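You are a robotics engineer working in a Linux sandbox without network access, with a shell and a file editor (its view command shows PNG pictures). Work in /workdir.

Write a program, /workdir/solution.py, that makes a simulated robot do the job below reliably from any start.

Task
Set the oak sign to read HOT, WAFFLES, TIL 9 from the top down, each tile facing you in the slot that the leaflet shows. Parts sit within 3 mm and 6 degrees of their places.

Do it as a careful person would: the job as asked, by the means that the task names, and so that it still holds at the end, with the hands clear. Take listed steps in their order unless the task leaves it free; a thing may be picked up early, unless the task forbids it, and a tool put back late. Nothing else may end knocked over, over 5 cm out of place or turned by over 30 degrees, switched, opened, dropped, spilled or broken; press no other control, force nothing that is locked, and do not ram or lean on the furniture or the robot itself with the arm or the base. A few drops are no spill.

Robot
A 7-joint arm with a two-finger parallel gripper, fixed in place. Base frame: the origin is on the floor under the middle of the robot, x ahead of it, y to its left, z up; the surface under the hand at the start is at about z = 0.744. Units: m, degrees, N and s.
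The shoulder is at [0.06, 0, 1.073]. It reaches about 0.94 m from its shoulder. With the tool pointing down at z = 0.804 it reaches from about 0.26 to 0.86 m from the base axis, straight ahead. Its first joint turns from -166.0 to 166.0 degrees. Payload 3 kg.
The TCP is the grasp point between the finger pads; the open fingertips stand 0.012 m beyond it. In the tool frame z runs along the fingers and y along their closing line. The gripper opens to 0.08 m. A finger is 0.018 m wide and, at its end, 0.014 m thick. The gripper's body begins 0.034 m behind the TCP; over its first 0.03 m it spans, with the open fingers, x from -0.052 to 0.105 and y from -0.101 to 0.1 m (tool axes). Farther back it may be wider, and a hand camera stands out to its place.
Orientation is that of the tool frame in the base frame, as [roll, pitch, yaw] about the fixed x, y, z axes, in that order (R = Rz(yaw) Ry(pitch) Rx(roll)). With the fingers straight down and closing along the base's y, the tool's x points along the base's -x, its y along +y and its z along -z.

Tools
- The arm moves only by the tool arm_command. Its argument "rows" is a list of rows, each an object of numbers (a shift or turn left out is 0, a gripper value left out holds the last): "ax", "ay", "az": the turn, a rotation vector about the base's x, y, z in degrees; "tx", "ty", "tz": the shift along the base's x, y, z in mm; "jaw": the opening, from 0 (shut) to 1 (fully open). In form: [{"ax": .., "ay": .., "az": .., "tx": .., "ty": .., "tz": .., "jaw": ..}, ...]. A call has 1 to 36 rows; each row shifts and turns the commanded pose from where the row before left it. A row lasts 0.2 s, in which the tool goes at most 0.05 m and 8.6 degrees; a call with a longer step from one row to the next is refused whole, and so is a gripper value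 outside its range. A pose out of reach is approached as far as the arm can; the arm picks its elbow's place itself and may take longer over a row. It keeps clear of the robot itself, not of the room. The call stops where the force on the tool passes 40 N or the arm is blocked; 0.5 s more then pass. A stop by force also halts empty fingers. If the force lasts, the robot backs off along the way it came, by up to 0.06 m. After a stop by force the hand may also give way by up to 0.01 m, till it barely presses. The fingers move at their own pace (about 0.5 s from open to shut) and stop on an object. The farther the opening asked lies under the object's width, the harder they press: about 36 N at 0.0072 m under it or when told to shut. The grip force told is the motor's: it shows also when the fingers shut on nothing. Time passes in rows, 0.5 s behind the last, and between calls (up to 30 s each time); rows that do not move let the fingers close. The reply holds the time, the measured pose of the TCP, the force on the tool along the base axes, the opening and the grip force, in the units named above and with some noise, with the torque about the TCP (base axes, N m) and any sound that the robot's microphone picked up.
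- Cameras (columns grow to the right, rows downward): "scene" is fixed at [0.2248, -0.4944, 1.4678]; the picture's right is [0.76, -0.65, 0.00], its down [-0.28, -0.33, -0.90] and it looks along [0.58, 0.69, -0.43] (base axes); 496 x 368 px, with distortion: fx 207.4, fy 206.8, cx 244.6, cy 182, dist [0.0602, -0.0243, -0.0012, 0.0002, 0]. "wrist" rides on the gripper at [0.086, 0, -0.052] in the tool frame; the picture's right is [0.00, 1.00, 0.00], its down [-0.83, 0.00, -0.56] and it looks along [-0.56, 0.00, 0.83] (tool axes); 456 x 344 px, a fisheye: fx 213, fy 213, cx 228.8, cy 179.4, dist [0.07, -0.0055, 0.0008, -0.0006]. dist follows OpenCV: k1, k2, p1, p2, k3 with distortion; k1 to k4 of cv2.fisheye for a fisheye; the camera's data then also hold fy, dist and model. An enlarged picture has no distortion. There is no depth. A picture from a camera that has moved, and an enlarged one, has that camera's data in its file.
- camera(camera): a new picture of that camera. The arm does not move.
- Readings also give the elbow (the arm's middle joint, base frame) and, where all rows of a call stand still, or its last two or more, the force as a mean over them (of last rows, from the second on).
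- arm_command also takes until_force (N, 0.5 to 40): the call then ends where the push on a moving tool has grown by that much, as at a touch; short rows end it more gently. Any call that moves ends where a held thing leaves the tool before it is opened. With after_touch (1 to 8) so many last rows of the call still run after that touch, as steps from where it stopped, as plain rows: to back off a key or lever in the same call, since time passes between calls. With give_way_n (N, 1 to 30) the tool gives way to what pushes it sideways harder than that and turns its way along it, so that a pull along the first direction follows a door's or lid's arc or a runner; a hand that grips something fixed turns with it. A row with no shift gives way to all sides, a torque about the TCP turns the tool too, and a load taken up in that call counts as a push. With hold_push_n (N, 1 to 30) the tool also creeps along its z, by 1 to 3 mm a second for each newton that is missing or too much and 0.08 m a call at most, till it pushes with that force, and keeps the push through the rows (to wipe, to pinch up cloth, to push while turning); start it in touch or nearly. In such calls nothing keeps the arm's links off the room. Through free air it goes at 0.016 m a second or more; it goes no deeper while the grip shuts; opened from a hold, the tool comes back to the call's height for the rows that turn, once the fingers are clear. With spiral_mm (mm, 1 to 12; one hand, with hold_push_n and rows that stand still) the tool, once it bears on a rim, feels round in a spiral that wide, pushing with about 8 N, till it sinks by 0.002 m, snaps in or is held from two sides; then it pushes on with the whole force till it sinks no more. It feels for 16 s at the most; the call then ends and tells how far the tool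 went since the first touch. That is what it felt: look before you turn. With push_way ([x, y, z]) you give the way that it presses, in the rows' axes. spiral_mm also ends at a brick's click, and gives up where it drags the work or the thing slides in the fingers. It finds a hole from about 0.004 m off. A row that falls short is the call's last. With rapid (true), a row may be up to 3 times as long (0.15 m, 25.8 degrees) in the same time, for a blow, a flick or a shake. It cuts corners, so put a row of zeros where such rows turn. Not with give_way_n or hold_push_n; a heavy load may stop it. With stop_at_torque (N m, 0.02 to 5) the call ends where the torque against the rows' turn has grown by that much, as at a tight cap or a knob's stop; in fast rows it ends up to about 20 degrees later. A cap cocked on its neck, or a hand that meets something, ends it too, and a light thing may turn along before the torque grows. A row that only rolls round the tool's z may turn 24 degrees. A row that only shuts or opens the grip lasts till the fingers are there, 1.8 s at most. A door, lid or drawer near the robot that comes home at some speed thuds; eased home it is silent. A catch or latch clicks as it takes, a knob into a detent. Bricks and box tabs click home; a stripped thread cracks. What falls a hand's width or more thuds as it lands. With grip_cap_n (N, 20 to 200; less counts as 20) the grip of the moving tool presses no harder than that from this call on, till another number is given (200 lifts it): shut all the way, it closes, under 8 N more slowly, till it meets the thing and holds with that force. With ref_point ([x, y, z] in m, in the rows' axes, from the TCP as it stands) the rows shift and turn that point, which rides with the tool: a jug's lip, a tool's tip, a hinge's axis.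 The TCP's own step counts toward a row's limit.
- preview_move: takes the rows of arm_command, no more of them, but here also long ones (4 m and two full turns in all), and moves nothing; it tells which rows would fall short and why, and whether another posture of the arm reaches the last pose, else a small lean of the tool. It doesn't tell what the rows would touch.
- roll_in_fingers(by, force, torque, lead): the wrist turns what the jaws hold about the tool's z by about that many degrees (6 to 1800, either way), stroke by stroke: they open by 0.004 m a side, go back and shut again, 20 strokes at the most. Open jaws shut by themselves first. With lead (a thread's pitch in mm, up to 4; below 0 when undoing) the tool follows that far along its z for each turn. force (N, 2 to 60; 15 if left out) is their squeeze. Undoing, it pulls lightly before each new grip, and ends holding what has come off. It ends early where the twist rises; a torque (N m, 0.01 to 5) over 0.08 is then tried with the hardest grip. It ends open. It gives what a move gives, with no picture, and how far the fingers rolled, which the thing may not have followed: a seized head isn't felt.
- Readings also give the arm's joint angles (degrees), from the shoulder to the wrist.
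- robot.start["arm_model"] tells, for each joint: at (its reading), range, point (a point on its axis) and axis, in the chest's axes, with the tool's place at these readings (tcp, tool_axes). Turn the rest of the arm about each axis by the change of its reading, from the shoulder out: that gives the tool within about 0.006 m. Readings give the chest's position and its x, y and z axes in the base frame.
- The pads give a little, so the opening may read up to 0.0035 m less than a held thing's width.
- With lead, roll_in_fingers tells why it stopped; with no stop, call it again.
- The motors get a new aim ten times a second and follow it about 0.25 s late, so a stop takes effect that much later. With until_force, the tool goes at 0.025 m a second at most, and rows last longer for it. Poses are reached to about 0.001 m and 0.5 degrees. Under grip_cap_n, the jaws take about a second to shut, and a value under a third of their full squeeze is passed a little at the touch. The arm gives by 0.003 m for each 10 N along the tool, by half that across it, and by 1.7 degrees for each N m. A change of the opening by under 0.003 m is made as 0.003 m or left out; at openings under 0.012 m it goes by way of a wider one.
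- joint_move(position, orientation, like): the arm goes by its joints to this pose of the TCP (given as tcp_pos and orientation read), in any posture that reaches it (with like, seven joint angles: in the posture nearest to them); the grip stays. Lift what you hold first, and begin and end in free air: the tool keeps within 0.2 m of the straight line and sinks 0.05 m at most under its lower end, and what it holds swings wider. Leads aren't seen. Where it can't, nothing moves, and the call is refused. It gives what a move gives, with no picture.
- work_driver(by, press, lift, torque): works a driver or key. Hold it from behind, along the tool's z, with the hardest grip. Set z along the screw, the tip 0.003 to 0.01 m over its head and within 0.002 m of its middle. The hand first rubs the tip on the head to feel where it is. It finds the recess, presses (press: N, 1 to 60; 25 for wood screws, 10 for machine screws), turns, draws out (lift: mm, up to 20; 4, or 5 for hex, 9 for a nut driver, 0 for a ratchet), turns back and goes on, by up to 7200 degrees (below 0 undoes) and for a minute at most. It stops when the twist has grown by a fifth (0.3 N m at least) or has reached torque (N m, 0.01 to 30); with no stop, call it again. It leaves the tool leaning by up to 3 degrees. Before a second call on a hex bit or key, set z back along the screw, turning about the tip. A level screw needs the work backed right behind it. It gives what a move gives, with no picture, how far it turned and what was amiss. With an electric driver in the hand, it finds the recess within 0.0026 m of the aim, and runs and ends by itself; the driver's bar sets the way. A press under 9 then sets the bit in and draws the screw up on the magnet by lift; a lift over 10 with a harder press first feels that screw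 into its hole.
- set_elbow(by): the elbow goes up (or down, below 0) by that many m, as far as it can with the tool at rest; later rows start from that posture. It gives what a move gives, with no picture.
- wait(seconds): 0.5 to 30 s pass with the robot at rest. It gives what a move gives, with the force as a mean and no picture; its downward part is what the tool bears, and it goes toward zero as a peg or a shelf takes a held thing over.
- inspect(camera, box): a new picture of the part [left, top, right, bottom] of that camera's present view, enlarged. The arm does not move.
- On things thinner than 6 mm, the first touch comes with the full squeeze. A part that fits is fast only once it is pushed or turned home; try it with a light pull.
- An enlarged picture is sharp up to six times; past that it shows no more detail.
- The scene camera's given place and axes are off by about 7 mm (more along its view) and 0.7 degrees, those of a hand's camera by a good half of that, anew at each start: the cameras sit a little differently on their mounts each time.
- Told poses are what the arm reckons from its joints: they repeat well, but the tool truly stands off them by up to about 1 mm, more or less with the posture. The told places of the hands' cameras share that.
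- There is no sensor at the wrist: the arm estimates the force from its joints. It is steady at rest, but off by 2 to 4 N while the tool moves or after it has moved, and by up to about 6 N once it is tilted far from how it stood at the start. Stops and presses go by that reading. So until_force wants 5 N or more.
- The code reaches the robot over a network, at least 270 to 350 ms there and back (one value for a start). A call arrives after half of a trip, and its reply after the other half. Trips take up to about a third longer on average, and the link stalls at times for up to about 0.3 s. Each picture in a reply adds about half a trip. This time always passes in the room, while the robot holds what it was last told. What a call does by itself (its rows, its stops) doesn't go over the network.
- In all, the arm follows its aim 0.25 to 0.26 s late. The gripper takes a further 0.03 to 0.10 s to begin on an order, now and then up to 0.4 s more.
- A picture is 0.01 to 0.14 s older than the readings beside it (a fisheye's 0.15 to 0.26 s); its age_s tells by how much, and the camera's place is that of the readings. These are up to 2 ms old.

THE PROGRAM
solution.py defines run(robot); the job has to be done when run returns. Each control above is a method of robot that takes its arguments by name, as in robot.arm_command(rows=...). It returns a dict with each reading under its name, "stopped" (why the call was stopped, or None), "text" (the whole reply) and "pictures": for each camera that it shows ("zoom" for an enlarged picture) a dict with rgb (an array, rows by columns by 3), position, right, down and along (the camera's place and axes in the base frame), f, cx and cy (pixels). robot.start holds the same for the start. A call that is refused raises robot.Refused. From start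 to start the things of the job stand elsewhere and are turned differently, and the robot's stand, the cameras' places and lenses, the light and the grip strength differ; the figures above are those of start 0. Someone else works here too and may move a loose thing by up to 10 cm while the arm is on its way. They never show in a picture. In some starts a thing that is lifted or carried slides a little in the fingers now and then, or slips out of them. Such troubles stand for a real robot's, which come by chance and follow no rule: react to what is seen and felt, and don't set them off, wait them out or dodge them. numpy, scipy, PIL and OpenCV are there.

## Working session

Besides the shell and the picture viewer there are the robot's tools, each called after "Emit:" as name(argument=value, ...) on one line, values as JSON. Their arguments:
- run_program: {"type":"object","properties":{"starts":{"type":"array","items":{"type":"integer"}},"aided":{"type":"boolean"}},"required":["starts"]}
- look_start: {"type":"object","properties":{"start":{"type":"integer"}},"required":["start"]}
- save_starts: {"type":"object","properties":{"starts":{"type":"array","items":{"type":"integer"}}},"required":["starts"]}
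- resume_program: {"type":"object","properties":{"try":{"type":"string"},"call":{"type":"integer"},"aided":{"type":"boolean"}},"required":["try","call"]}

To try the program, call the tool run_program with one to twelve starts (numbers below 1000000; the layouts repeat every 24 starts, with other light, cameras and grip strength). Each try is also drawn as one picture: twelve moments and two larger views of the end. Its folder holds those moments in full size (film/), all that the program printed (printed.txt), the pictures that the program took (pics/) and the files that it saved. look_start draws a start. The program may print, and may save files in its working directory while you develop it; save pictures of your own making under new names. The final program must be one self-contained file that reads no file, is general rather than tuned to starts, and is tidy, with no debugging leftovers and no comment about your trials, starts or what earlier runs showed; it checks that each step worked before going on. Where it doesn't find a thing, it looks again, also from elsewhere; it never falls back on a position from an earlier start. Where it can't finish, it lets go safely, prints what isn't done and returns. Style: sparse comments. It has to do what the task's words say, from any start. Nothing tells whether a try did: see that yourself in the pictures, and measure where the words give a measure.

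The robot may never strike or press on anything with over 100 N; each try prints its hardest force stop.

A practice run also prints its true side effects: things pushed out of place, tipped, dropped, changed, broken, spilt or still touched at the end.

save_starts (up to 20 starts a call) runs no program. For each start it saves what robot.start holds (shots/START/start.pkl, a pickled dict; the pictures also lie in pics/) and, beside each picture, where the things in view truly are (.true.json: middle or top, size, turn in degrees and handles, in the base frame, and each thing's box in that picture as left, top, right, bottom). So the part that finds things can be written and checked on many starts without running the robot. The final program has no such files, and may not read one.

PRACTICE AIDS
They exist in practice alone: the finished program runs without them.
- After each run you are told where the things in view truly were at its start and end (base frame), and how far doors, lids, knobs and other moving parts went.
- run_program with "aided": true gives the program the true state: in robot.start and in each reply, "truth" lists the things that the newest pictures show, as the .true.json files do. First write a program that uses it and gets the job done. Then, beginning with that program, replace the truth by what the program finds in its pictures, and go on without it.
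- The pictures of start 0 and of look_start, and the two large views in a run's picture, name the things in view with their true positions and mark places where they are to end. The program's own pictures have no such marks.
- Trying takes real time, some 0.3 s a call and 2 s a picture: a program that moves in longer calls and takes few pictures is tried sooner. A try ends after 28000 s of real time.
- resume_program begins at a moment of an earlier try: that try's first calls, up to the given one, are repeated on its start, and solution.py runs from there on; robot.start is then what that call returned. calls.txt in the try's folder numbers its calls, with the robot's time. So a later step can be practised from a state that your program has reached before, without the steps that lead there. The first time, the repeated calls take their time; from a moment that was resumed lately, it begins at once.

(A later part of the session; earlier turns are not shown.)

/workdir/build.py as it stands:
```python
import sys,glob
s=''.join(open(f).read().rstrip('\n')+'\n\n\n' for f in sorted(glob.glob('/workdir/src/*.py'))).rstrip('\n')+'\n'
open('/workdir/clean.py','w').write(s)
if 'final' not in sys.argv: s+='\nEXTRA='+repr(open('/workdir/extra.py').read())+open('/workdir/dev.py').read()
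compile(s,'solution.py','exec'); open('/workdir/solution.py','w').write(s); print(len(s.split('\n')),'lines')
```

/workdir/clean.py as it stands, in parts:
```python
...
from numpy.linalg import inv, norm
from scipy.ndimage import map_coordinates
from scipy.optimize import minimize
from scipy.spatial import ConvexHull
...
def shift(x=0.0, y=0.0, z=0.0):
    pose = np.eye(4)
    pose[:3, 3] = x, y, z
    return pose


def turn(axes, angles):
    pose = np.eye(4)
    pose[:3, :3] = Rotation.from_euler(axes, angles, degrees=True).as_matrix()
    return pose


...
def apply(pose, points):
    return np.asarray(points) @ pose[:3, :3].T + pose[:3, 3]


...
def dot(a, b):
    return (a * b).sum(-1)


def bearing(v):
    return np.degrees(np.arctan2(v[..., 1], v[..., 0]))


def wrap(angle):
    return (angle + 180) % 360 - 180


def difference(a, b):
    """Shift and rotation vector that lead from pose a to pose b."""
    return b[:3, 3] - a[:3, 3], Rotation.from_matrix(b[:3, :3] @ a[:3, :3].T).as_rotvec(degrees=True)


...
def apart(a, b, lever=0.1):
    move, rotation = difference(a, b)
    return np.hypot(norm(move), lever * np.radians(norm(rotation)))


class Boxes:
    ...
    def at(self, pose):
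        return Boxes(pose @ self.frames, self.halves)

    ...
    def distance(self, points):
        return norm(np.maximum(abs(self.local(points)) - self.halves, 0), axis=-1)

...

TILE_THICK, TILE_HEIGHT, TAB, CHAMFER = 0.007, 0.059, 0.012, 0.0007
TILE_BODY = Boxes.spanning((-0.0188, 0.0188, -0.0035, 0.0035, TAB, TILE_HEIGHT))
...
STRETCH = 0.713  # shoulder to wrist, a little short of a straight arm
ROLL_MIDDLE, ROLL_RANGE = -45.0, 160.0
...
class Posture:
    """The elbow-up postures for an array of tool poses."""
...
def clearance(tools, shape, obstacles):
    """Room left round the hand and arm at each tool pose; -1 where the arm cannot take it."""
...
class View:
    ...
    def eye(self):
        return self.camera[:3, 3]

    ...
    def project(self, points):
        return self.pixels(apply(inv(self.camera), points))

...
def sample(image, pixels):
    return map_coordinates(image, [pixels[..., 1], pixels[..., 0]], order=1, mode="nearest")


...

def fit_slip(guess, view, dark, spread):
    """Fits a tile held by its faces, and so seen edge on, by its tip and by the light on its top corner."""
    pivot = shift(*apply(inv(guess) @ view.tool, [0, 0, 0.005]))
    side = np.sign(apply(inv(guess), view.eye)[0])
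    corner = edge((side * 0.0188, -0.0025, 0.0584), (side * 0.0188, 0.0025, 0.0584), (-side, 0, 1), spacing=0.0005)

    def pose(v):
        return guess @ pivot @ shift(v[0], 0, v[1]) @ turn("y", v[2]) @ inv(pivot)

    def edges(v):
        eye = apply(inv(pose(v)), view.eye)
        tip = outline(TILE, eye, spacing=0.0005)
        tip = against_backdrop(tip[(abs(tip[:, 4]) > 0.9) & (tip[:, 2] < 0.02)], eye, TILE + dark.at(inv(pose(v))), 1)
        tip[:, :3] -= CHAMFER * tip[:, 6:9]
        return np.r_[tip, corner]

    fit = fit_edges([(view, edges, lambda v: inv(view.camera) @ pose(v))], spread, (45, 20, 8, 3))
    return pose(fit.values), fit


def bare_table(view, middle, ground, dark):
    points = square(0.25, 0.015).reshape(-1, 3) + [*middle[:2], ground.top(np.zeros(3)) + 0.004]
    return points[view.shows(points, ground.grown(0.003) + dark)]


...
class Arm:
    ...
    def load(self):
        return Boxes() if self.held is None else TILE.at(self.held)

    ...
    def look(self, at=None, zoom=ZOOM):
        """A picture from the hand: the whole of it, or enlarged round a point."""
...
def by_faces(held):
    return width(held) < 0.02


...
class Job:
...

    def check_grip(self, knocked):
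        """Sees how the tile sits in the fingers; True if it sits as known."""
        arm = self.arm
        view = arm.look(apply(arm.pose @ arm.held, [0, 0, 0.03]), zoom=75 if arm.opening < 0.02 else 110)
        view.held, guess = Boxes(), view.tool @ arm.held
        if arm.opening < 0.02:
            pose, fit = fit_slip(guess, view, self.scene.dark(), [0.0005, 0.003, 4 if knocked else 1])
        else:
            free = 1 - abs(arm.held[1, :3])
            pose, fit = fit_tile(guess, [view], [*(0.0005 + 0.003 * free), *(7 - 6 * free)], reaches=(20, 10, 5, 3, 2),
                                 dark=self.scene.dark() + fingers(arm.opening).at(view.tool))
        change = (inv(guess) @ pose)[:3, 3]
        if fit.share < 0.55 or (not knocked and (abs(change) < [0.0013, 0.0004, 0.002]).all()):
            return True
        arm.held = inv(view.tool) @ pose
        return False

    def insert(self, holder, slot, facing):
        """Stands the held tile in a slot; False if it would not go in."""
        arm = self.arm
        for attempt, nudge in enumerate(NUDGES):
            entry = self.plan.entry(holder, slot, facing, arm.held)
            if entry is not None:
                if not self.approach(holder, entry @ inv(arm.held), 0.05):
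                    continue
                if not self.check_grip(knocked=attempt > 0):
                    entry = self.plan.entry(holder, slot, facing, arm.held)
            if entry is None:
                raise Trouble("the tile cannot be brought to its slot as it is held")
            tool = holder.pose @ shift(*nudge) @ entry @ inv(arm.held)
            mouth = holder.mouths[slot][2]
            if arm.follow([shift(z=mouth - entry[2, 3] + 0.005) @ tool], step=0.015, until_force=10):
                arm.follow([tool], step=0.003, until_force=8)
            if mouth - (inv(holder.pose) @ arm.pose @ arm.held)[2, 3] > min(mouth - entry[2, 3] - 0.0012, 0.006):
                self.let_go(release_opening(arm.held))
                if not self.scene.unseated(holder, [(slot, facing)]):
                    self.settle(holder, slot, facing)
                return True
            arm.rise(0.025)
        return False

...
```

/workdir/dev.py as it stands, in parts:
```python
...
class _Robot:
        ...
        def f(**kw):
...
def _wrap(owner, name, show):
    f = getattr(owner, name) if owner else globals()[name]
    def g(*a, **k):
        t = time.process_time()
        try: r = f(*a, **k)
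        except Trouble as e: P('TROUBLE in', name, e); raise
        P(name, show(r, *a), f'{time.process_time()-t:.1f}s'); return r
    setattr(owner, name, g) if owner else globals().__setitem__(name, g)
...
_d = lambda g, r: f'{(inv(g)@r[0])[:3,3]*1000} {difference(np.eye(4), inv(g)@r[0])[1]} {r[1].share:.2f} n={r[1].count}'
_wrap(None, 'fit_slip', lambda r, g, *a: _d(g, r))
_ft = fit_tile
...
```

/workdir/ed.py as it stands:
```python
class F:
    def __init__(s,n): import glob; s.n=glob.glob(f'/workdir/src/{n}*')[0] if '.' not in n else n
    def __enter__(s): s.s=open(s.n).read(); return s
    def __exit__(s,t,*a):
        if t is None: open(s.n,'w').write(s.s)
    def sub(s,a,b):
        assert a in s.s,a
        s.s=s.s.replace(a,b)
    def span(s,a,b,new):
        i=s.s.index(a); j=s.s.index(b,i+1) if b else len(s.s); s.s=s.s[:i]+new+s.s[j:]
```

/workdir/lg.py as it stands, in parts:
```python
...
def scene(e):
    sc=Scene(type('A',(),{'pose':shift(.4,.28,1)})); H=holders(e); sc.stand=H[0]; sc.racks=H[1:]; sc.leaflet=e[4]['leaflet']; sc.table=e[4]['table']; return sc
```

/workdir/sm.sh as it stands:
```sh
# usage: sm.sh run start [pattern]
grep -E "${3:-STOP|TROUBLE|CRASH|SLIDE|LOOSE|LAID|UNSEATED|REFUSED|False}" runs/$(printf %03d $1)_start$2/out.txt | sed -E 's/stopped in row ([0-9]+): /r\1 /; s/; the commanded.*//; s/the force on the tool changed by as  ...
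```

View /workdir/pics/o1.png

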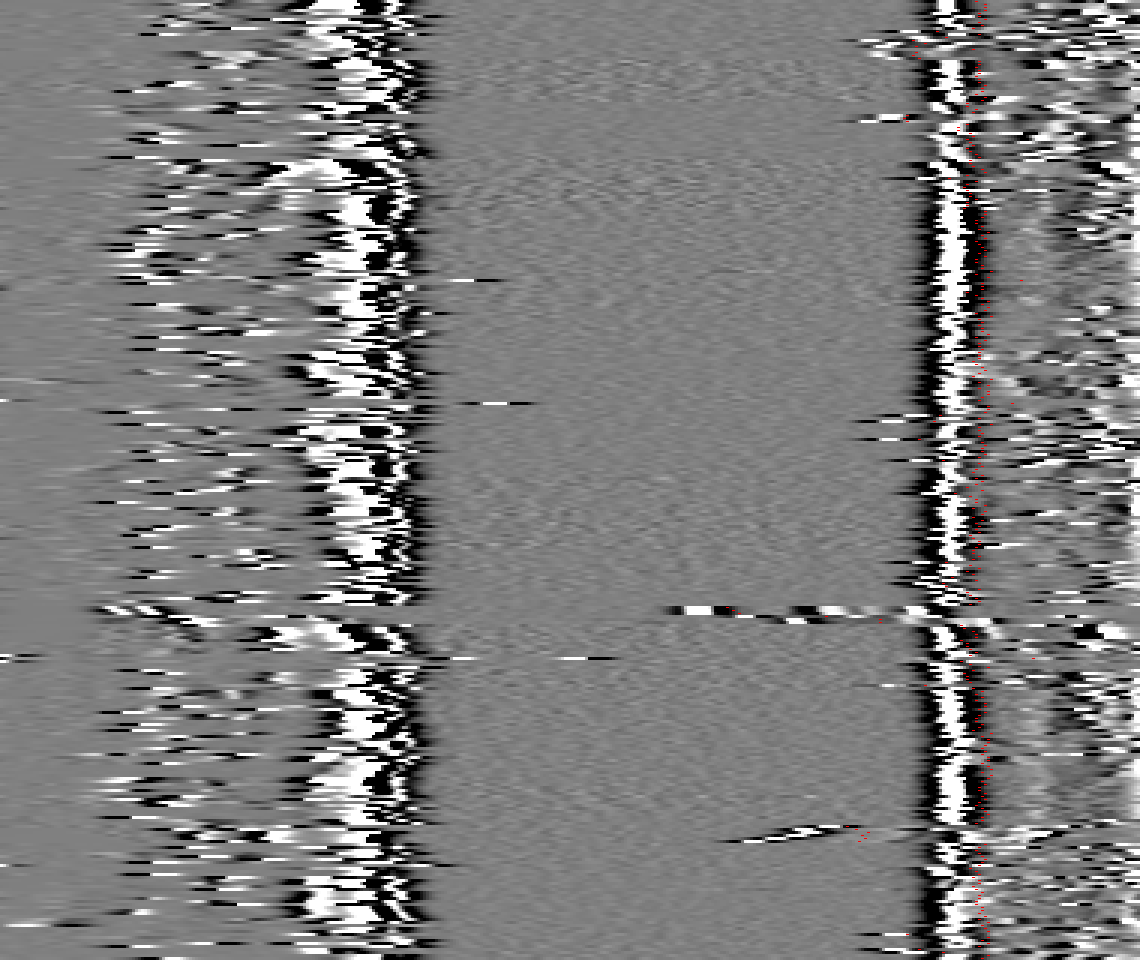

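```bash
cd /workdir && python - <<'E'
from ed import F
with F('a') as f:
    f.sub('from scipy.ndimage import map_coordinates','from scipy.ndimage import gaussian_filter1d, map_coordinates')
    f.sub('from scipy.optimize import minimize','from scipy.optimize import least_squares, minimize')
with F('b') as f:
    f.span('def fit_slip(', 'def bare_table(', '''def fit_slip(guess, view, may_turn):
    """The pose of a tile held by its faces, from the ends of the plain side that it turns to the camera; or None."""
    x = 0.0188 * np.sign(apply(inv(guess), view.eye)[0])
    heights = np.arange(-0.025, 0.08, 0.00025)
    strip = np.stack(np.broadcast_arrays(x, np.linspace(-0.002, 0.002, 15)[:, None], heights), -1)
    light = np.log(sample(view.light, view.project(apply(guess, strip))).mean(0) + 10)
    ridge = gaussian_filter1d(light, 1.3) - gaussian_filter1d(light, 5)
    marks = heights[(ridge > 0.015) & (ridge >= np.roll(ridge, 1)) & (ridge > np.roll(ridge, -1))]
    ends = np.r_[marks[marks > 0.034][:1], marks[marks < 0.034][-1:]]
    if len(ends) < 2:
        return None
    seen = view.project(apply(guess, [(x, 0, z) for z in ends]))
    pivot = shift(*apply(inv(guess) @ view.tool, [0, 0, 0.005]))

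    def pose(v):
        return guess @ pivot @ turn("y", v[1] * may_turn) @ shift(z=v[0] / 1000) @ inv(pivot)

    def misses(v):
        return (view.project(apply(pose(v), [(x, 0, TILE_HEIGHT), (x, 0, TAB)])) - seen)[:1 + may_turn, 1]

    return pose(least_squares(misses, [0.1, 0.1], bounds=(-30, 30)).x)


''')
with F('f') as f:
    f.span('    def check_grip(', '    def insert(', '''    def check_grip(self, knocked):
        """Sees how a tile held by its faces sits in the fingers; True if it sits as known."""
        arm = self.arm
        view = arm.look(apply(arm.pose @ arm.held, [0, 0, 0.025]), zoom=80)
        pose = fit_slip(view.tool @ arm.held, view, knocked)
        if pose is None or apart(pose, view.tool @ arm.held) < 0.0015:
            return True
        arm.held = inv(view.tool) @ pose
        return False

''')
    f.sub("if not self.check_grip(knocked=attempt > 0):","if by_faces(arm.held) and not self.check_grip(knocked=attempt > 0):")
with F('a') as f:
    f.sub("TILE_THICK, TILE_HEIGHT, TAB, CHAMFER = 0.007, 0.059, 0.012, 0.0007","TILE_THICK, TILE_HEIGHT, TAB = 0.007, 0.059, 0.012")
with F('dev.py') as f:
    f.sub("_wrap(None, 'fit_slip', lambda r, g, *a: _d(g, r))","_wrap(None, 'fit_slip', lambda r, g, *a: 'None' if r is None else f'{(inv(g)@r)[:3,3]*1000} {difference(np.eye(4), inv(g)@r)[1]}')")
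E
python build.py; grep -n CHAMFER clean.py; cat > t3.py <<'E'
from lg import *
G=pickle.load(open('grips.pkl','rb')); A=[]
for run,s,e in G:
    if e[4]['opening']>.02: continue
    v=view(e); g=v.tool@e[4]['held']; mid=apply(g,[0,0,.0295])
    t=min((t for t in e[3]['truth'] if t['name'].endswith('tile')),key=lambda t:norm(t['centre']-mid))
    d=(apply(inv(g),t['centre'])-[0,0,.0295])*1000
    p=fit_slip(g,v,False); q=fit_slip(g,v,True)
    if p is None: print(run,s,e[0],'None',d); continue
    r,r2=[(apply(inv(x),t['centre'])-[0,0,.0295])*1000 for x in (p,q)]; tl=np.degrees(np.arccos(q[2,2]))
    if norm(d)<2: A.append([*r,*r2,(inv(g)@p)[2,3]*1000,*(inv(g)@q)[[0,2],3]*[1000*np.sign(apply(inv(g),v.eye)[0]),1000]])
    if norm(r2)>2 or norm(r)>2: print(run,s,e[0],'true',d,'tilt',t['tilt'],'resid',r,r2,f'{tl:.0f}')
print(np.percentile(A,[0,2,50,98,100],axis=0))
E
python t3.py
```

```text
1913 lines
16 0 278 true [ 2.7   0.24 -5.  ] tilt 9 resid [2.7  0.24 1.5 ] [ 0.18  0.24 -0.5 ] 10
16 0 284 true [ 2.17  0.38 -3.99] tilt 6 resid [2.17 0.38 0.51] [ 0.27  0.38 -0.98] 7
16 0 290 true [ 2.45  0.12 -4.51] tilt 9 resid [2.45 0.12 0.99] [ 0.3   0.12 -0.71] 9
16 0 310 true [ 1.94  0.18 -4.61] tilt 10 resid [1.94 0.18 1.39] [-0.25  0.18 -0.56] 10
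16 0 316 true [ 1.95  0.53 -4.85] tilt 10 resid [1.95 0.53 1.15] [-0.26  0.53 -0.8 ] 10
16 12 59 true [ 0.28 -0.48  0.66] tilt 0 resid [ 0.28 -0.48  0.66] [  6.61  -0.48 -15.11] 24
16 12 74 true [-0.08 -0.73  0.74] tilt 0 resid [-0.08 -0.73  0.74] [  6.8   -0.73 -18.23] 27
16 12 88 true [-0.4  -0.37  0.39] tilt 0 resid [-0.4  -0.37 20.64] [ 4.36 -0.37 17.3 ] 18
16 12 321 true [0.12 0.3  0.73] tilt 6 resid [0.12 0.3  0.73] [ 6.14  0.3  -4.89] 15
16 12 378 true [ 0.86 -0.24  1.03] tilt 0 resid [ 0.86 -0.24  1.03] [ -4.62  -0.24 -15.5 ] 20
16 12 393 true [0.81 0.11 0.95] tilt 0 resid [0.81 0.11 9.7 ] [-1.43  0.11  6.19] 8
16 12 436 true [-1.    0.03  1.14] tilt 6 resid [-1.    0.03  9.89] [1.7  0.03 8.22] 9
16 12 450 true [ 0.11 -0.3   0.84] tilt 5 resid [ 0.11 -0.3   8.84] [ 9.67 -0.3   3.32] 23
16 16 165 true [ 2.9  -0.04 -5.48] tilt 7 resid [ 2.9  -0.04  1.27] [ 1.07 -0.04  0.12] 7
16 18 124 true [ 1.54 -0.86 -0.16] tilt 0 resid [ 1.54 -0.86  0.84] [ 1.81 -0.86  0.47] 1
16 18 186 true [-0.54 -0.47  0.41] tilt 7 resid [-0.54 -0.47 21.91] [12.01 -0.47 26.09] 31
16 18 246 true [-0.15 -0.61 -0.12] tilt 3 resid [-0.15 -0.61 23.38] [ 6.85 -0.61 22.01] 23
16 18 260 true [-1.81 -0.2  -0.01] tilt 6 resid [-1.81 -0.2  -0.51] [ 5.65 -0.2  -7.65] 18
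16 18 288 true [-0.17 -0.01 -0.44] tilt 7 resid [-0.17 -0.01  0.06] [ 5.69 -0.01 -4.75] 14
16 23 110 true [-0.74 -0.15  1.43] tilt 5 resid [-0.74 -0.15  1.68] [-0.22 -0.15  2.14] 6
16 23 151 true [-2.58  0.    7.44] tilt 4 resid [-2.58  0.    1.94] [-1.66  0.   -2.96] 7
16 23 154 true [-4.13 -0.39  4.8 ] tilt 11 resid [-4.13 -0.39  4.8 ] [-2.65 -0.39 -2.16] 11
16 23 238 true [-3.39  0.73  4.17] tilt 11 resid [-3.39  0.73  2.67] [-0.43  0.73 -1.55] 12
16 23 243 true [-5.5   0.62  5.53] tilt 16 resid [-5.5   0.62  5.78] [-0.54  0.62 -1.39] 17
16 23 248 true [-7.29 -0.33  7.75] tilt 20 resid [-7.29 -0.33  6.75] [-2.36 -0.33 -0.58] 18
16 23 251 true [-9.18  0.49 10.13] tilt 24 resid [-9.18  0.49 10.63] [-2.41  0.49  0.07] 22
16 23 293 true [-1.71  0.7   7.99] tilt 0 resid [-1.71  0.7  -0.26] [-1.36  0.7  -1.94] 2
16 23 312 true [0.66 0.59 8.36] tilt 3 resid [0.66 0.59 0.11] [1.07 0.59 1.98] 3
16 23 320 true [4.52 1.07 9.89] tilt 10 resid [ 4.52  1.07 -2.36] [7.12 1.07 5.3 ] 16
16 23 325 true [ 4.2   0.61 10.57] tilt 10 resid [ 4.2   0.61 -1.68] [6.99 0.61 6.05] 16
16 23 329 true [ 3.4  -0.41 10.07] tilt 16 resid [ 3.4  -0.41 -7.18] [ 7.55 -0.41  5.88] 22
16 23 334 true [2.95 0.03 9.96] tilt 18 resid [ 2.95  0.03 -8.04] [7.48 0.03 5.93] 25
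16 23 340 true [ 3.82 -0.45 10.22] tilt 18 resid [ 3.82 -0.45 -7.78] [ 8.47 -0.45  5.93] 26
16 23 346 true [ 3.35 -0.01 10.2 ] tilt 18 resid [ 3.35 -0.01 -7.8 ] [ 8.01 -0.01  6.1 ] 26
16 23 352 true [ 3.91 -0.24  9.6 ] tilt 18 resid [ 3.91 -0.24 -8.4 ] [ 8.24 -0.24  5.31] 26
16 23 358 true [ 3.69 -0.19  9.83] tilt 18 resid [ 3.69 -0.19 -8.42] [ 8.26 -0.19  5.59] 27
16 23 563 true [0.28 0.73 3.74] tilt 4 resid [0.28 0.73 3.49] [-1.18  0.73  1.67] 4
16 23 570 true [-0.49  0.79  4.56] tilt 2 resid [-0.49  0.79  3.31] [-1.13  0.79  2.6 ] 2
16 23 575 true [-0.58  1.08  3.85] tilt 3 resid [-0.58  1.08  3.35] [-1.59  1.08  2.34] 3
16 23 580 true [-1.39  1.07  1.15] tilt 2 resid [-1.39  1.07  2.4 ] [-2.07  1.07  1.78] 2
16 23 585 true [-2.19  1.23  0.63] tilt 1 resid [-2.19  1.23  2.13] [-2.19  1.23  2.13] 0
16 23 590 true [-2.03  1.42  0.79] tilt 1 resid [-2.03  1.42  2.29] [-2.17  1.42  2.16] 1
16 3 155 true [-0.31 -0.89  1.6 ] tilt 0 resid [-0.31 -0.89 18.1 ] [ 2.62 -0.89 15.07] 12
16 3 184 true [-1.22 -0.72  1.27] tilt 0 resid [-1.22 -0.72  1.52] [-1.12 -0.72  1.72] 0
16 3 190 true [ 1.45 -0.36  4.14] tilt 6 resid [ 1.45 -0.36  3.39] [-0.11 -0.36  0.36] 6
16 3 279 true [-1.41  0.46  0.83] tilt 6 resid [-1.41  0.46  6.33] [-2.45  0.46  5.66] 7
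16 30 98 true [-1.11 -0.18  0.48] tilt 0 resid [-1.11 -0.18 -0.77] [-0.44 -0.18 -2.03] 2
16 30 270 true [1.81 0.07 0.88] tilt 7 resid [1.81 0.07 1.63] [1.2  0.07 2.13] 6
16 46 125 true [ 1.16 -0.16  1.5 ] tilt 0 resid [ 1.16 -0.16  2.  ] [ 1.3  -0.16  1.76] 0
16 46 131 true [1.   0.2  1.42] tilt 0 resid [1.   0.2  1.92] [1.21 0.2  1.57] 1
16 46 180 true [ 0.74 -0.59  0.74] tilt 0 resid [ 0.74 -0.59  0.74] [-3.45 -0.59  8.82] 15
16 46 186 true [-2.35 -1.07  3.34] tilt 7 resid [-2.35 -1.07  3.34] [-0.52 -1.07 -0.85] 7
16 46 300 true [ 1.27 -0.51 -3.16] tilt 6 resid [ 1.27 -0.51  1.59] [ 0.79 -0.51  1.87] 6
18 1 73 true [-0.13  0.02  0.38] tilt 0 resid [-0.13  0.02 24.13] [ 4.06  0.02 25.15] 15
18 12 100 true [ 0.64 -0.25  0.76] tilt 0 resid [ 0.64 -0.25  1.01] [ 4.48 -0.25 -6.4 ] 14
18 12 158 true [ 0.17 -0.08  0.3 ] tilt 0 resid [ 0.17 -0.08  0.3 ] [ 4.55 -0.08 -8.85] 16
18 12 327 true [-0.25 -0.14  0.55] tilt 7 resid [-0.25 -0.14  7.8 ] [ 5.51 -0.14  4.48] 14
18 12 342 true [ 0.23 -0.29  0.39] tilt 6 resid [ 0.23 -0.29  0.14] [ 2.75 -0.29 -2.09] 8
18 16 170 true [  0.02  -1.03 -19.46] tilt 3 resid [ 0.02 -1.03  1.79] [-1.06 -1.03  1.41] 3
18 16 175 true [  6.1   -1.18 -12.13] tilt 11 resid [ 6.1  -1.18  4.87] [-1.8  -1.18  1.44] 12
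18 16 181 true [ 5.33 -2.04 -7.6 ] tilt 11 resid [ 5.33 -2.04  5.4 ] [-1.65 -2.04  2.32] 11
18 16 187 true [ 4.66 -2.72 -7.53] tilt 12 resid [ 4.66 -2.72  5.22] [-2.32 -2.72  2.22] 12
18 18 62 true [ 0.95 -0.69 -0.94] tilt 3 resid [ 0.95 -0.69 -2.19] [ 0.68 -0.69 -2.54] 3
18 18 96 true [ 1.09 -0.82  0.14] tilt 0 resid [ 1.09 -0.82 23.64] [ 6.51 -0.82 22.09] 20
18 18 102 true [ 0.47 -0.72  0.42] tilt 0 resid [ 0.47 -0.72  0.67] [ 4.96 -0.72 -7.07] 16
18 18 182 true [-0.34 -0.62 -0.22] tilt 0 resid [-0.34 -0.62  0.53] [-2.43 -0.62 -2.66] 7
18 18 197 true [-0.45 -0.4   0.41] tilt 0 resid [-0.45 -0.4  -0.09] [ 3.09 -0.4  -8.15] 13
18 18 227 true [-5.15 -0.56  5.1 ] tilt 13 resid [-5.15 -0.56  7.6 ] [-0.94 -0.56 -1.69] 15
18 18 244 true [-1.04 -0.08 -0.89] tilt 3 resid [-1.04 -0.08 -3.14] [-1.04 -0.08 -3.14] 3
18 18 431 true [ 1.26 -1.16 -3.81] tilt 8 resid [ 1.26 -1.16  1.19] [-0.88 -1.16 -0.58] 9
18 23 134 true [-1.16  1.03  0.97] tilt 0 resid [-1.16  1.03  1.47] [-1.3   1.03  1.23] 1
18 23 559 true [-0.51  0.18  1.55] tilt 6 resid [-0.51  0.18  2.05] [-0.16  0.18  2.35] 6
18 3 175 true [-0.03 -0.26  0.91] tilt 0 resid [-0.03 -0.26 21.41] [ 7.66 -0.26 20.74] 30
18 3 250 true [-1.19  0.09  1.24] tilt 6 resid [-1.19  0.09  1.74] [-1.37  0.09  1.59] 6
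18 3 305 true [-1.49 -0.23  0.98] tilt 6 resid [-1.49 -0.23  1.23] [-1.76 -0.23  1.  ] 6
18 30 107 true [-5.29 -0.05 -9.59] tilt 8 resid [-5.29 -0.05  2.66] [-1.65 -0.05 -0.91] 8
18 30 112 true [-4.96 -0.33 -8.62] tilt 10 resid [-4.96 -0.33  2.88] [-0.56 -0.33 -1.5 ] 10
18 30 117 true [-4.89  0.33 -9.07] tilt 10 resid [-4.89  0.33  3.68] [-0.61  0.33 -0.98] 11
18 30 122 true [-4.67  0.57 -8.85] tilt 12 resid [-4.67  0.57  5.65] [-0.14  0.57  0.25] 12
18 30 127 true [-4.47 -0.66 -9.27] tilt 14 resid [-4.47 -0.66  6.98] [ 0.38 -0.66  0.89] 14
18 30 535 true [-1.18  0.66  0.59] tilt 1 resid [-1.18  0.66 -2.16] [-1.14  0.66 -2.27] 0
[[ -1.81  -1.39  -3.14  -4.62  -1.39 -18.23 -23.75 -38.74 -21.83]
 [ -1.37  -1.05  -1.3   -1.55  -1.05  -7.17 -17.18 -18.4   -9.77]
 [  0.01  -0.22   0.56   0.05  -0.22   0.28  -0.    -0.64   0.39]
 [  1.17   0.83  18.56   6.53   0.83  15.47   1.25   1.76   9.71]
 [  1.54   1.15  24.13  12.01   1.15  26.09   2.75  14.11  23.23]]
```

```bash
cd /workdir && cat > t4.py <<'E'
from lg import *
G=pickle.load(open('grips.pkl','rb')); from scipy.ndimage import gaussian_filter1d as gf
Ls=[]
for run,s,e in G:
    if e[4]['opening']>.02 or (run,s)==(16,23): continue
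    v=view(e); g=v.tool@e[4]['held']; mid=apply(g,[0,0,.0295]); side=np.sign(apply(inv(g),v.eye)[0])
    t=min((t for t in e[3]['truth'] if t['name'].endswith('tile')),key=lambda t:norm(t['centre']-mid))
    d=(apply(inv(g),t['centre'])-[0,0,.0295])*1000
    if abs(d[0])>1.6 or d[2]>2: continue
    z=np.arange(-.025,.08,.00025); P=np.stack(np.broadcast_arrays(side*.0188,np.linspace(-.0022,.0022,25)[:,None],z),-1)
    px=v.project(apply(g,P)); Ls.append((run,s,e[0],d[2]/1000,sample(v.light,px).mean(0)))
for off,a,b in ((10,1.3,5),(10,2,6),(10,2.5,8),(40,2,6),(100,2,6)):
    R=[]
    for run,s,n,d,l in Ls:
        l=np.log(l+off); r=gf(l,a)-gf(l,b); m=(z>.02+d)&(z<.052+d)
        R.append((r[m].max(),r[abs(z-.059-d)<.0022].max(),r[(z>.02)&(z<.035)].std(),r[(z>.008+d)&(z<.016+d)].max()))
    R=np.array(R)*1000; print(off,a,b,'noise',np.percentile(R[:,0],[50,90,99,100]),'peak',np.percentile(R[:,1],[0,1,3,10,50]),'tip',np.percentile(R[:,3],[0,1,3,10,50]),'ratio',np.percentile(R[:,1]/R[:,0],[0,1,3,10]))
E
python t4.py
```

```text
10 1.3 5 noise [ 8.5  13.25 20.58 28.99] peak [  1.34  47.97  68.72 123.   236.07] tip [ 15.78  55.02  87.8  119.98 228.24] ratio [ 0.1   6.69  9.42 14.35]
10 2 6 noise [ 6.74 11.22 17.34 24.63] peak [ -2.11  34.59  45.68  99.13 213.83] tip [ 15.19  42.12  70.36  92.78 221.87] ratio [-0.17  5.56  7.66 14.75]
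10 2.5 8 noise [ 6.93 11.38 18.45 26.62] peak [  7.78  23.23  39.76  95.04 222.4 ] tip [ 16.91  34.78  46.24  81.08 254.88] ratio [ 0.67  3.1   5.04 13.21]
40 2 6 noise [ 3.89  6.29  9.93 13.07] peak [ -1.24  18.91  27.91  60.16 139.69] tip [  9.93  27.14  41.57  57.99 160.54] ratio [-0.17  5.47  7.57 15.79]
100 2 6 noise [2.11 3.31 5.35 6.75] peak [-0.68  9.53 14.72 32.08 80.73] tip [  5.87  14.92  22.87  32.51 106.59] ratio [-0.17  5.    7.48 16.02]
```

```bash
cd /workdir && python - <<'E'
from ed import F
with F('b') as f:
    f.sub("(ridge > 0.015)","(ridge > 0.035)")
with F('a') as f:
    f.sub('''    """The elbow-up postures for an array of tool poses."""

    def __init__(self, tools):''','''    """The elbow-up postures for an array of tool poses; the leeway widens the limits of the wrist."""

    def __init__(self, tools, leeway=0.0):''')
    f.span("        self.possible = ","        balls = [(wrist, 0.052)",'''        skew, tilt = np.degrees(np.arcsin(np.clip([abs(dot(fore, hinge)), z[:, 2]], -1, 1))) + [[0], [90]]
        excess = np.max([abs(self.roll) - ROLL_RANGE, -22 - bend, bend - 150, skew - 11.5, tilt - 56.5], axis=0)
        self.possible = (self.stretch <= STRETCH) & (self.stretch > 0.26) & (excess <= leeway)
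''')
    f.sub("def clearance(tools, shape, obstacles):","def clearance(tools, shape, obstacles, leeway=0.0):")
    f.sub("    posture = Posture(tools)\n    room","    posture = Posture(tools, leeway)\n    room")
with F('c') as f:
    f.sub("clearance(path[::skip], shape, obstacles).min()","clearance(path[::skip], shape, obstacles, leeway=4).min()")
E
python build.py; python t3.py | grep -v '^16 23' | tail -32 | cut -c1-130; for s in 30 13; do echo == $s; sh sm.sh 18 $s 'STOP|TROUBLE|CRASH|SLIDE|LOOSE|LAID|REFUSED|\] pick' 200 | head -42; done
```

```text
1914 lines
16 30 270 true [1.81 0.07 0.88] tilt 7 resid [1.81 0.07 1.63] [1.2  0.07 2.13] 6
16 4 193 true [ 0.74 -0.24  0.04] tilt 0 resid [ 0.74 -0.24 -2.46] [-0.02 -0.24 -1.24] 3
16 46 125 true [ 1.16 -0.16  1.5 ] tilt 0 resid [ 1.16 -0.16  2.  ] [ 1.3  -0.16  1.76] 0
16 46 131 true [1.   0.2  1.42] tilt 0 resid [1.   0.2  1.92] [1.21 0.2  1.57] 1
16 46 180 true [ 0.74 -0.59  0.74] tilt 0 resid [ 0.74 -0.59  0.74] [-3.45 -0.59  8.82] 15
16 46 186 true [-2.35 -1.07  3.34] tilt 7 resid [-2.35 -1.07  3.34] [-0.52 -1.07 -0.85] 7
16 46 300 true [ 1.27 -0.51 -3.16] tilt 6 resid [ 1.27 -0.51  1.59] [ 0.79 -0.51  1.87] 6
18 16 170 true [  0.02  -1.03 -19.46] tilt 3 resid [ 0.02 -1.03  1.79] [-1.06 -1.03  1.41] 3
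18 16 175 true [  6.1   -1.18 -12.13] tilt 11 resid [ 6.1  -1.18  4.87] [-1.8  -1.18  1.44] 12
18 16 181 true [ 5.33 -2.04 -7.6 ] tilt 11 resid [ 5.33 -2.04  5.4 ] [ 0.36 -2.04  3.04] 8
18 16 187 true [ 4.66 -2.72 -7.53] tilt 12 resid [ 4.66 -2.72  5.22] [ 6.89 -2.72  6.55] 4
18 18 62 true [ 0.95 -0.69 -0.94] tilt 3 resid [ 0.95 -0.69 -2.19] [ 0.68 -0.69 -2.54] 3
18 18 227 true [-5.15 -0.56  5.1 ] tilt 13 resid [-5.15 -0.56  5.1 ] [-1.39 -0.56 -3.64] 13
18 18 244 true [-1.04 -0.08 -0.89] tilt 3 resid [-1.04 -0.08 -3.14] [-5.32 -0.08  6.07] 15
18 18 431 true [ 1.26 -1.16 -3.81] tilt 8 resid [ 1.26 -1.16  1.19] [-0.88 -1.16 -0.58] 9
18 23 134 true [-1.16  1.03  0.97] tilt 0 resid [-1.16  1.03  1.47] [-1.3   1.03  1.23] 1
18 23 559 true [-0.51  0.18  1.55] tilt 6 resid [-0.51  0.18  2.05] [-0.16  0.18  2.35] 6
18 3 250 true [-1.19  0.09  1.24] tilt 6 resid [-1.19  0.09  1.74] [-0.38  0.09  2.45] 6
18 3 305 true [-1.49 -0.23  0.98] tilt 6 resid [-1.49 -0.23  1.23] [-1.76 -0.23  1.  ] 6
18 30 107 true [-5.29 -0.05 -9.59] tilt 8 resid [-5.29 -0.05  2.66] [-1.65 -0.05 -0.91] 8
18 30 112 true [-4.96 -0.33 -8.62] tilt 10 resid [-4.96 -0.33  2.88] [-0.56 -0.33 -1.5 ] 10
18 30 117 true [-4.89  0.33 -9.07] tilt 10 resid [-4.89  0.33  3.68] [-0.61  0.33 -0.98] 11
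18 30 122 true [-4.67  0.57 -8.85] tilt 12 resid [-4.67  0.57  5.65] [-0.14  0.57  0.25] 12
18 30 127 true [-4.47 -0.66 -9.27] tilt 14 resid [-4.47 -0.66  6.98] [ 0.38 -0.66  0.89] 14
18 30 535 true [-1.18  0.66  0.59] tilt 1 resid [-1.18  0.66 -2.16] [-1.14  0.66 -2.27] 0
18 4 79 true [-0.12 -0.2   0.56] tilt 0 resid [-0.12 -0.2  -2.94] [-1.05 -0.2  -1.38] 3
18 46 158 true [1.   0.25 0.84] tilt 0 resid [ 1.    0.25 -0.16] [3.65 0.25 6.99] 10
[[-1.81 -1.39 -3.14 -5.32 -1.39 -2.54 -1.75 -2.72 -5.84]
 [-1.37 -1.05 -1.35 -1.3  -1.05 -1.52 -1.   -1.91 -1.52]
 [ 0.01 -0.22  0.49 -0.05 -0.22  0.32 -0.   -0.47  0.36]
 [ 1.17  0.83  1.68  1.34  0.83  1.93  1.25  2.15  1.9 ]
 [ 1.54  1.15  2.05  3.65  1.15  8.82  3.5  14.11  2.86]]
== 30
[39] slide SLIDE stand grip [125. 50. 100.] goal (556.2,484.7,738.8,-127.8) got (562.8,498.0,738.3,-127.3) 1.1s
[50] slide SLIDE rack grip [-56. 70. 57.] goal (437.3,670.0,738.7,157.0) got (434.4,668.3,737.9,159.3) 0.8s
[56] pick T rack 4 side 1 tilt 0 tip [ 0. -20.] 0.2s
[77] slide SLIDE rack grip [ 0. 0. 57.] goal (698.0,257.7,738.7,122.2) got (697.4,257.4,738.2,121.7) 0.7s
[84] pick H rack 4 side 1 tilt 0 tip [ 0. -20.] 0.2s
[99] pick O rack 0 side 1 tilt 0 tip [ 0. -20.] 0.1s
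[103] mv insert<put_away<step 3 t=237.2 err [-0.6 -0.5 6.6] [-0.6 0.5 -0. ] F [-1.4, -0.8, 0.9] w 0.0061 J [ 29 38 15 92 -11 46 -5] STOP r3 touch
[108] mv insert<put_away<step 3 t=243.1 err [ 0.3 -0.1 37.5] [ 0.6 -0.9 0.3] F [-2.7, -0.9, 2.3] w 0.0061 J [ 29 35 15 92 -10 48 -6] STOP r1 touch
[113] mv insert<put_away<step 3 t=249.1 err [ 0.2 2.2 37.5] [ 1.1 -0.7 -0.3] F [-1.5, -2.4, 0.5] w 0.0065 J [ 29 35 15 91 -10 49 -5] STOP r1 touch
[118] mv insert<put_away<step 3 t=255.0 err [-0.2 -2.4 38.3] [0.1 0.3 0.1] F [-3.9, -2.5, 2.1] w 0.0065 J [ 29 36 15 90 -10 51 -6] STOP r1 touch
[123] mv insert<put_away<step 3 t=261.0 err [-1.2 -1.3 37.5] [-0.1 0. 0.1] F [-3.0, -3.0, 3.1] w 0.0065 J [ 29 36 15 90 -10 51 -6] STOP r1 touch
[128] mv insert<put_away<step 3 t=266.9 err [ 0.8 0.3 36.9] [ 0.3 -0.4 0.1] F [-2.7, -0.7, 2.9] w 0.0065 J [ 29 36 15 91 -10 50 -6] STOP r1 touch
[132] mv lay_down<put_away<step 8 t=280.0 err [ 0.5 0.9 10.1] [ 0.1 -0.2 0.2] F [-2.9, -0.8, 1.6] w 0.0065 J [ 56 57 21 85 -9 18 -109] STOP r8 touch
[134] lay_down LAID [267.9 752.8 780.8] 1.8s
[141] find_tile LOOSE [260.8 754.4 742.3] normal [-0. 0. 10.] up [ 1.8 -9.8 0. ] 0.94 0.9s
[141] loose_grasp LOOSE at [ 0. 11.9 22. ] closing [-9.5 -0. 3.1] polar [ 75.3 0.8 0.8 -137. 10.2 -11. ] open 62 0.6s
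[150] lay_down LAID [284.2 736.6 744.1] 0.5s
[157] find_tile LOOSE [284.9 734.6 742.3] normal [-0. -0. 10.] up [ 5.5 -8.3 -0. ] 0.91 1.1s
[157] loose_grasp LOOSE at [ 0. 12.8 22. ] closing [10. 0. 0.] polar [ 73.4 0.8 0.8 -309.9 20.7 -17.3] open 50 0.8s
[163] mv move<rise<retrieve 4 t=354.1 err [-0.4 0.2 -0.2] [-0. 0. -0.1] F [-0.8, 0.6, 0.5] w 0.0 J [ 81 57 -13 77 52 40 92] STOP r4 the held thing left the tool
[169] dark_spots LOOSE [[290. 725.9 743.8] [525. 990.9 743.8] [530. 580.9 743.8]] 0.1s
[176] find_tile LOOSE [286.9 732.5 742.3] normal [-0. 0. 10.] up [ 5.5 -8.3 0. ] 0.93 1.0s
[176] loose_grasp LOOSE at [ 7. 10. 29.5] closing [ 0. -0. 10.] polar [ 72.5 0.8 0.8 -38.9 -0. 0. ] open 71 0.7s
[186] lay_down LAID [267. 736.4 749.9] 0.8s
[193] find_tile LOOSE [265. 735.3 742.3] normal [-0. -0. 10.] up [6.4 7.6 0. ] 0.92 1.1s
[193] loose_grasp LOOSE at [ 0. 11.9 29.5] closing [ 3.1 -0. 9.5] polar [ 74.4 0.8 0.8 -276.6 14.9 -1.7] open 78 0.6s
[202] lay_down LAID [265.2 734.5 743.6] 0.6s
[208] find_tile LOOSE [264.6 731. 742.3] normal [-0. -0. 10.] up [6.1 7.9 0. ] 0.95 0.9s
[208] loose_grasp LOOSE at [-7. 13. 29.5] closing [3.1 0. 9.5] polar [ 73.9 0.8 0.8 -273.5 38.9 -2.4] open 78 0.7s
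[217] lay_down LAID [269.8 726.8 751. ] 0.7s
[223] find_tile LOOSE [259.7 728.2 742.3] normal [-0. 0. 10.] up [3.6 9.3 0. ] 0.92 1.0s
[223] loose_grasp LOOSE at [ 7. 13. 29.5] closing [ 0. 0. 10.] polar [ 75.2 0.8 0.8 -276.3 38.8 -4.3] open 71 0.6s
[232] lay_down LAID [278. 730.1 743. ] 0.7s
[238] find_tile LOOSE [278.4 727.5 742.3] normal [-0. 0. 10.] up [ 3.4 9.4 -0. ] 0.93 0.9s
[238] loose_grasp LOOSE at [-0. 11.9 29.5] closing [-0. 0. 10.] polar [ 73.3 0.8 0.8 -273.3 15. -0.9] open 71 0.7s
[247] lay_down LAID [253.8 751.8 744.1] 0.5s
[253] find_tile LOOSE [251.8 750. 742.3] normal [-0. -0. 10.] up [6.4 7.7 0. ] 0.91 1.0s
[253] loose_grasp LOOSE at [ 0. 11.9 29.5] closing [ 0. -0. 10.] polar [ 75.7 0.8 0.8 -295.1 13.6 -6.4] open 71 0.7s
[262] lay_down LAID [276.3 724.5 743.7] 0.6s
[268] find_tile LOOSE [275.5 722.2 742.3] normal [-0. -0. 10.] up [3.5 9.4 0. ] 0.94 1.0s
[268] loose_grasp LOOSE at [-7. 11.9 29.5] closing [ 3.1 0. -9.5] polar [ 72.9 0.8 0.8 -111.3 14. -5.4] open 78 0.7s
[278] lay_down LAID [257.4 745.5 744.1] 0.7s
== 13
[26] pick O rack 8 side 1 tilt 0 tip [ 0. -20.] 0.2s
[43] pick T rack 4 side 1 tilt 0 tip [ 0. -20.] 0.2s
[60] pick H rack 4 side 1 tilt 0 tip [ 0. -20.] 0.2s
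[75] pick S rack 6 side 1 tilt 0 tip [ 0. -20.] 0.2s
[103] pick F rack 6 side 1 tilt 0 tip [ 0. -11.] 0.2s
[122] find_tile LOOSE [521.8 370.1 826.2] normal [-9.7 2.6 0. ] up [ 0. -0.1 10. ] 0.87 1.1s
[131] pick E rack 7 side 1 tilt -8 tip [ 0. -20.] 0.2s
[148] pick W rack 3 side 1 tilt 0 tip [ 0. -20.] 0.1s
[178] pick A rack 8 side 1 tilt 8 tip [ 0. -20.] 0.1s
[208] pick F rack 5 side 1 tilt 0 tip [ 0. -11.] 0.1s
[223] pick L rack 1 side 1 tilt 0 tip [ 0. -11.] 0.1s
[240] pick T rack 5 side 1 tilt 0 tip [ 0. -11.] 0.1s
[258] find_tile LOOSE [484.7 426. 784.4] normal [ 9.7 -2.6 -0. ] up [ 0. -0.1 10. ] 0.88 1.1s
[266] pick I rack 3 side 1 tilt 0 tip [ 0. -11.] 0.1s
[283] pick 9 rack 1 side 1 tilt 0 tip [ 0. -11.] 0.1s
[298] pick L rack 2 side 1 tilt 0 tip [ 0. -11.] 0.1s
[348] find_tile LOOSE [523.7 366. 828.4] normal [-9.4 2.3 2.3] up [2.7 9.5 1.4] 0.42 1.1s
[354] dark_spots LOOSE [[272. 145.4 751.2] [522. 370.4 813.1] [557. 440.4 813.1]] 0.2s
[362] find_tile LOOSE [278.7 165.7 762.6] normal [7.6 6.3 1.5] up [-6.5 7.5 1.4] 0.74 1.1s
[362] loose_grasp LOOSE at [ 7.6 1.1 35.1] closing [ -0. -10. 0.] polar [ 38.1 0.3 0.8 -91.9 -46.9 -7.8] open 19 2.2s
[377] find_tile LOOSE [217.4 121. 764.3] normal [2.8 3.5 8.9] up [ 3.1 -9.1 2.6] 0.19 1.1s
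[385] dark_spots LOOSE [[217. 92.6 751.2] [527. 372.6 813.1] [192. 192.6 751.2]] 0.1s
[392] find_tile LOOSE [186.5 101.2 749.7] normal [-0. 0. 10.] up [ 1. 10. 0.] 0.22 1.1s
[466] find_tile LOOSE [509.4 327.9 827.3] normal [ 9.6 -2.7 -0.1] up [ 0.2 0.1 10. ] 0.88 1.0s
[499] find_tile LOOSE [486. 425.4 785.6] normal [-9.7 2.6 -0.5] up [-0.5 0.1 10. ] 0.84 1.1s
[514] find_tile LOOSE [490.2 371. 774. ] normal [-4.6 -2.3 8.6] up [-0.4 9.7 2.3] 0.43 1.1s
[520] dark_spots LOOSE [[223.9 213.2 751.2] [468.9 383.2 771.3] [298.9 133.2 751.2]] 0.2s
[528] find_tile LOOSE [143.2 182.5 752.4] normal [ 1.9 -0.1 9.8] up [-0.1 10. 0.1] 0.15 1.3s
[583] find_tile LOOSE [532.6 357. 820.1] normal [-1.9 -0.8 9.8] up [2.2 9.7 1.2] 0.51 1.1s
[589] dark_spots LOOSE [[272.3 145.4 751.2] [522.3 370.4 813.3] [557.3 445.4 813.3]] 0.1s
[597] find_tile LOOSE [278.6 165.6 763.5] normal [7.6 6.4 1.5] up [-6.5 7.5 1.3] 0.66 1.0s
[621] find_tile LOOSE [461.9 340.1 784.9] normal [ 9.7 -2.5 0. ] up [-0. 0. 10.] 0.92 1.0s
[716] find_tile LOOSE [486.1 425.4 785.3] normal [ 9.7 -2.6 0.5] up [-0.5 0.1 10. ] 0.82 1.1s
[731] find_tile LOOSE [490.6 371.4 773.3] normal [ 4.4 2.8 -8.5] up [-0.4 9.6 2.9] 0.45 1.1s
[737] dark_spots LOOSE [[223.9 213.2 751.2] [468.9 383.2 771.3] [298.9 133.2 751.2]] 0.2s
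[745] find_tile LOOSE [132.2 195.1 751.7] normal [-0.2 2.7 9.6] up [10. -0.2 0.3] 0.00 1.1s
[800] find_tile LOOSE [534.2 366.1 823. ] normal [ 1. -0.3 -9.9] up [2.7 9.6 0. ] 0.52 1.1s
[806] dark_spots LOOSE [[272.1 145.3 751.2] [522.1 370.3 813.2] [557.1 445.3 813.2]] 0.1s
[814] find_tile LOOSE [278.7 165.4 762.5] normal [7.6 6.3 1.5] up [-6.5 7.5 1.5] 0.74 1.0s
[814] loose_grasp LOOSE at [ 7.6 1.2 35.1] closing [ 0. -10. -0.] polar [ 38. 0.3 0.8 -92.2 -46.9 -8.1] open 19 2.1s
[829] find_tile LOOSE [217.3 123. 759.6] normal [-2.3 -4. -8.9] up [ 8.3 -5.6 0.4] 0.00 0.9s
[837] dark_spots LOOSE [[222.1 92.3 751.2] [527.1 372.3 813.2] [192.1 187.3 751.2]] 0.1s
```

```bash
cd /workdir && cat > drops.py <<'E'
from lg import *
import sys
for run in map(int,sys.argv[1:]):
  for d in sorted(glob.glob(f'runs/{run:03d}_start*')):
    s=int(d.split('start')[1]); L=load(run,s); ns=sorted(L); state={}
    for n in ns:
        e=L[n]; r=e[3]
        if 'width' in r and e[4]['held'] is not None and r['width']<.003 and e[1]=='arm_command':
            print(run,s,n,'DROP',e[2][:3],r['stopped'],'from',np.array(L[n-1][3].get('tcp_pos',0))*1000,'to',np.array(r['tcp_pos'])*1000)
        if not r.get('truth') or not e[4]['holders'] or len(e[4]['holders'])<3: continue
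        for t in r['truth']:
            if t['name'].endswith('tile') and t['tilt']>25 and e[4]['held'] is None:
                k=t['name']; c=np.array(t['centre'])
                if k not in state:
                    sc=scene(e); h=min(sc.holders,key=lambda h:h.body.at(h.pose).distance(c).min())
                    print('   ',run,s,n,k,c*1000,'r',round(norm(c[:2]),2),'tilt',t['tilt'],'near',h.name,apply(inv(h.pose),c)*1000,'yaw rel',round(wrap(t['yaw']-bearing(h.pose[:3,0]))))
                state[k]=c
    del L
E
python drops.py 11 16 17 18
```

```text
11 13 42 DROP ['pick', 'step', 'work'] stopped in row 5: the held thing left the tool; the commanded pose is now the measured one from [727.3 195.6 802.8] to [727.9 195.5 832.8]
11 13 44 DROP ['travel', 'go', 'approach'] None from 0 to [558.5 315.3 940.1]
11 13 47 DROP ['place', '_pl2', 'step'] None from 0 to [559.2 314.  906. ]
11 13 48 DROP ['place', '_pl2', 'step'] None from [559.2 314.  906. ] to [559.2 314.2 890. ]
11 33 81 DROP ['travel', 'go', 'approach'] stopped in row 5: the held thing left the tool; the commanded pose is now the measured one from 0 to [707.7 408.9 969.9]
    11 33 82 letter w tile [730. 512. 752.] r 0.89 tilt 90 near rack [156.    16.11   5.03] yaw rel -84
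11 73 146 DROP ['travel', 'go', 'approach'] stopped in row 3: the held thing left the tool; the commanded pose is now the measured one from 0 to [127.7 778.6 930. ]
    11 73 147 letter e tile [ 67. 794. 765.] r 0.8 tilt 90 near rack [ 57.86 -52.56  22.14] yaw rel 84
16 0 74 DROP ['move', 'travel', 'go'] stopped in row 1: the held thing left the tool; the commanded pose is now the measured one from [584.8 257.7 830. ] to [584.6 257.6 839. ]
    16 12 133 letter l tile [ 541. -120.  744.] r 0.55 tilt 90 near stand [-105.04  183.42    4.5 ] yaw rel 76
    16 16 366 letter t tile [521. 448. 767.] r 0.69 tilt 90 near stand [-138.1   -51.64   23.03] yaw rel 80
    16 16 366 letter w tile [439. 476. 747.] r 0.65 tilt 90 near stand [-177.77   25.39    3.03] yaw rel 16
    16 23 254 letter f tile [ 578. -227.  783.] r 0.62 tilt 90 near rack [36.22 68.56 38.01] yaw rel 90
    16 23 364 letter a tile [428. -95. 772.] r 0.44 tilt 39 near rack [157.27 228.12  27.02] yaw rel 102
    16 23 364 letter h tile [685. -27. 856.] r 0.69 tilt 86 near stand [-76.52  20.59 111.02] yaw rel 29
    16 4 222 letter s tile [411. 467. 758.] r 0.62 tilt 36 near rack [-11.14 142.85  25.25] yaw rel 48
18 1 184 DROP ['move', 'travel', 'go'] stopped in row 7: the held thing left the tool; the commanded pose is now the measured one from [747.3 -41.  842.3] to [ 698.1 -122.6  948.4]
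    18 1 185 letter f tile [ 755. -168.  769.] r 0.77 tilt 90 near rack [-49.16 -71.46  21.66] yaw rel 151
    18 16 193 letter s tile [492. 331. 747.] r 0.59 tilt 90 near rack [ 66.57 186.9    3.1 ] yaw rel 69
18 18 245 DROP ['move', 'travel', 'go'] stopped in row 6: the held thing left the tool; the commanded pose is now the measured one from 0 to [802.4 333.5 891. ]
    18 18 246 letter s tile [796. 358. 748.] r 0.87 tilt 90 near stand [ 128.57 -112.37    3.18] yaw rel -15
18 18 444 DROP ['move', 'rise', 'pick'] stopped in row 4: the held thing left the tool; the commanded pose is now the measured one from [680.4 150.3 811. ] to [679.6 150.  839.9]
    18 23 234 letter e tile [485. -69. 771.] r 0.49 tilt 37 near stand [-265.48  -38.41   25.89] yaw rel -24
    18 3 1064 letter t tile [397. 521. 762.] r 0.66 tilt 40 near rack [-162.15  127.05   24.68] yaw rel 85
    18 30 133 letter o tile [262. 756. 765.] r 0.8 tilt 36 near rack [192.32 -20.81  26.27] yaw rel -150
18 30 163 DROP ['move', 'rise', 'retrieve'] stopped in row 4: the held thing left the tool; the commanded pose is now the measured one from [280.1 740.7 755.7] to [280.  740.9 795.2]
18 30 550 DROP ['move', 'travel', 'go'] stopped in row 6: the held thing left the tool; the commanded pose is now the measured one from [756.6 295.2 834.3] to [752.1 303.4 970. ]
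18 30 668 DROP ['move', 'travel', 'go'] None from [269.6 740.6 794.6] to [268.  738.8 795.2]
18 30 810 DROP ['move', 'travel', 'go'] stopped in row 5: the held thing left the tool; the commanded pose is now the measured one from [433.  635.9 835. ] to [436.4 618.7 894.8]
    18 30 811 number nine tile [397. 671. 776.] r 0.78 tilt 90 near rack [48.77  1.39 37.26] yaw rel 30
18 30 829 DROP ['move', 'travel', 'go'] stopped in row 8: the held thing left the tool; the commanded pose is now the measured one from [270.5 724.9 793.8] to [268.9 748.9 795.5]
18 30 971 DROP ['move', 'travel', 'go'] stopped in row 1: the held thing left the tool; the commanded pose is now the measured one from [276.7 728.1 795.4] to [276.8 728.1 795.3]
18 46 45 DROP ['move', 'rise', 'pick'] stopped in row 4: the held thing left the tool; the commanded pose is now the measured one from [772.4  55.4 788.1] to [771.7  55.3 818.2]
18 46 172 DROP ['move', 'travel', 'go'] stopped in row 30: the held thing left the tool; the commanded pose is now the measured one from [ 565.7 -569.6  827.2] to [ 741.  -289.7  892.2]
    18 46 173 letter l tile [ 754. -232.  735.] r 0.79 tilt 90 near stand [  47.6  -119.68    3.74] yaw rel -105
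```

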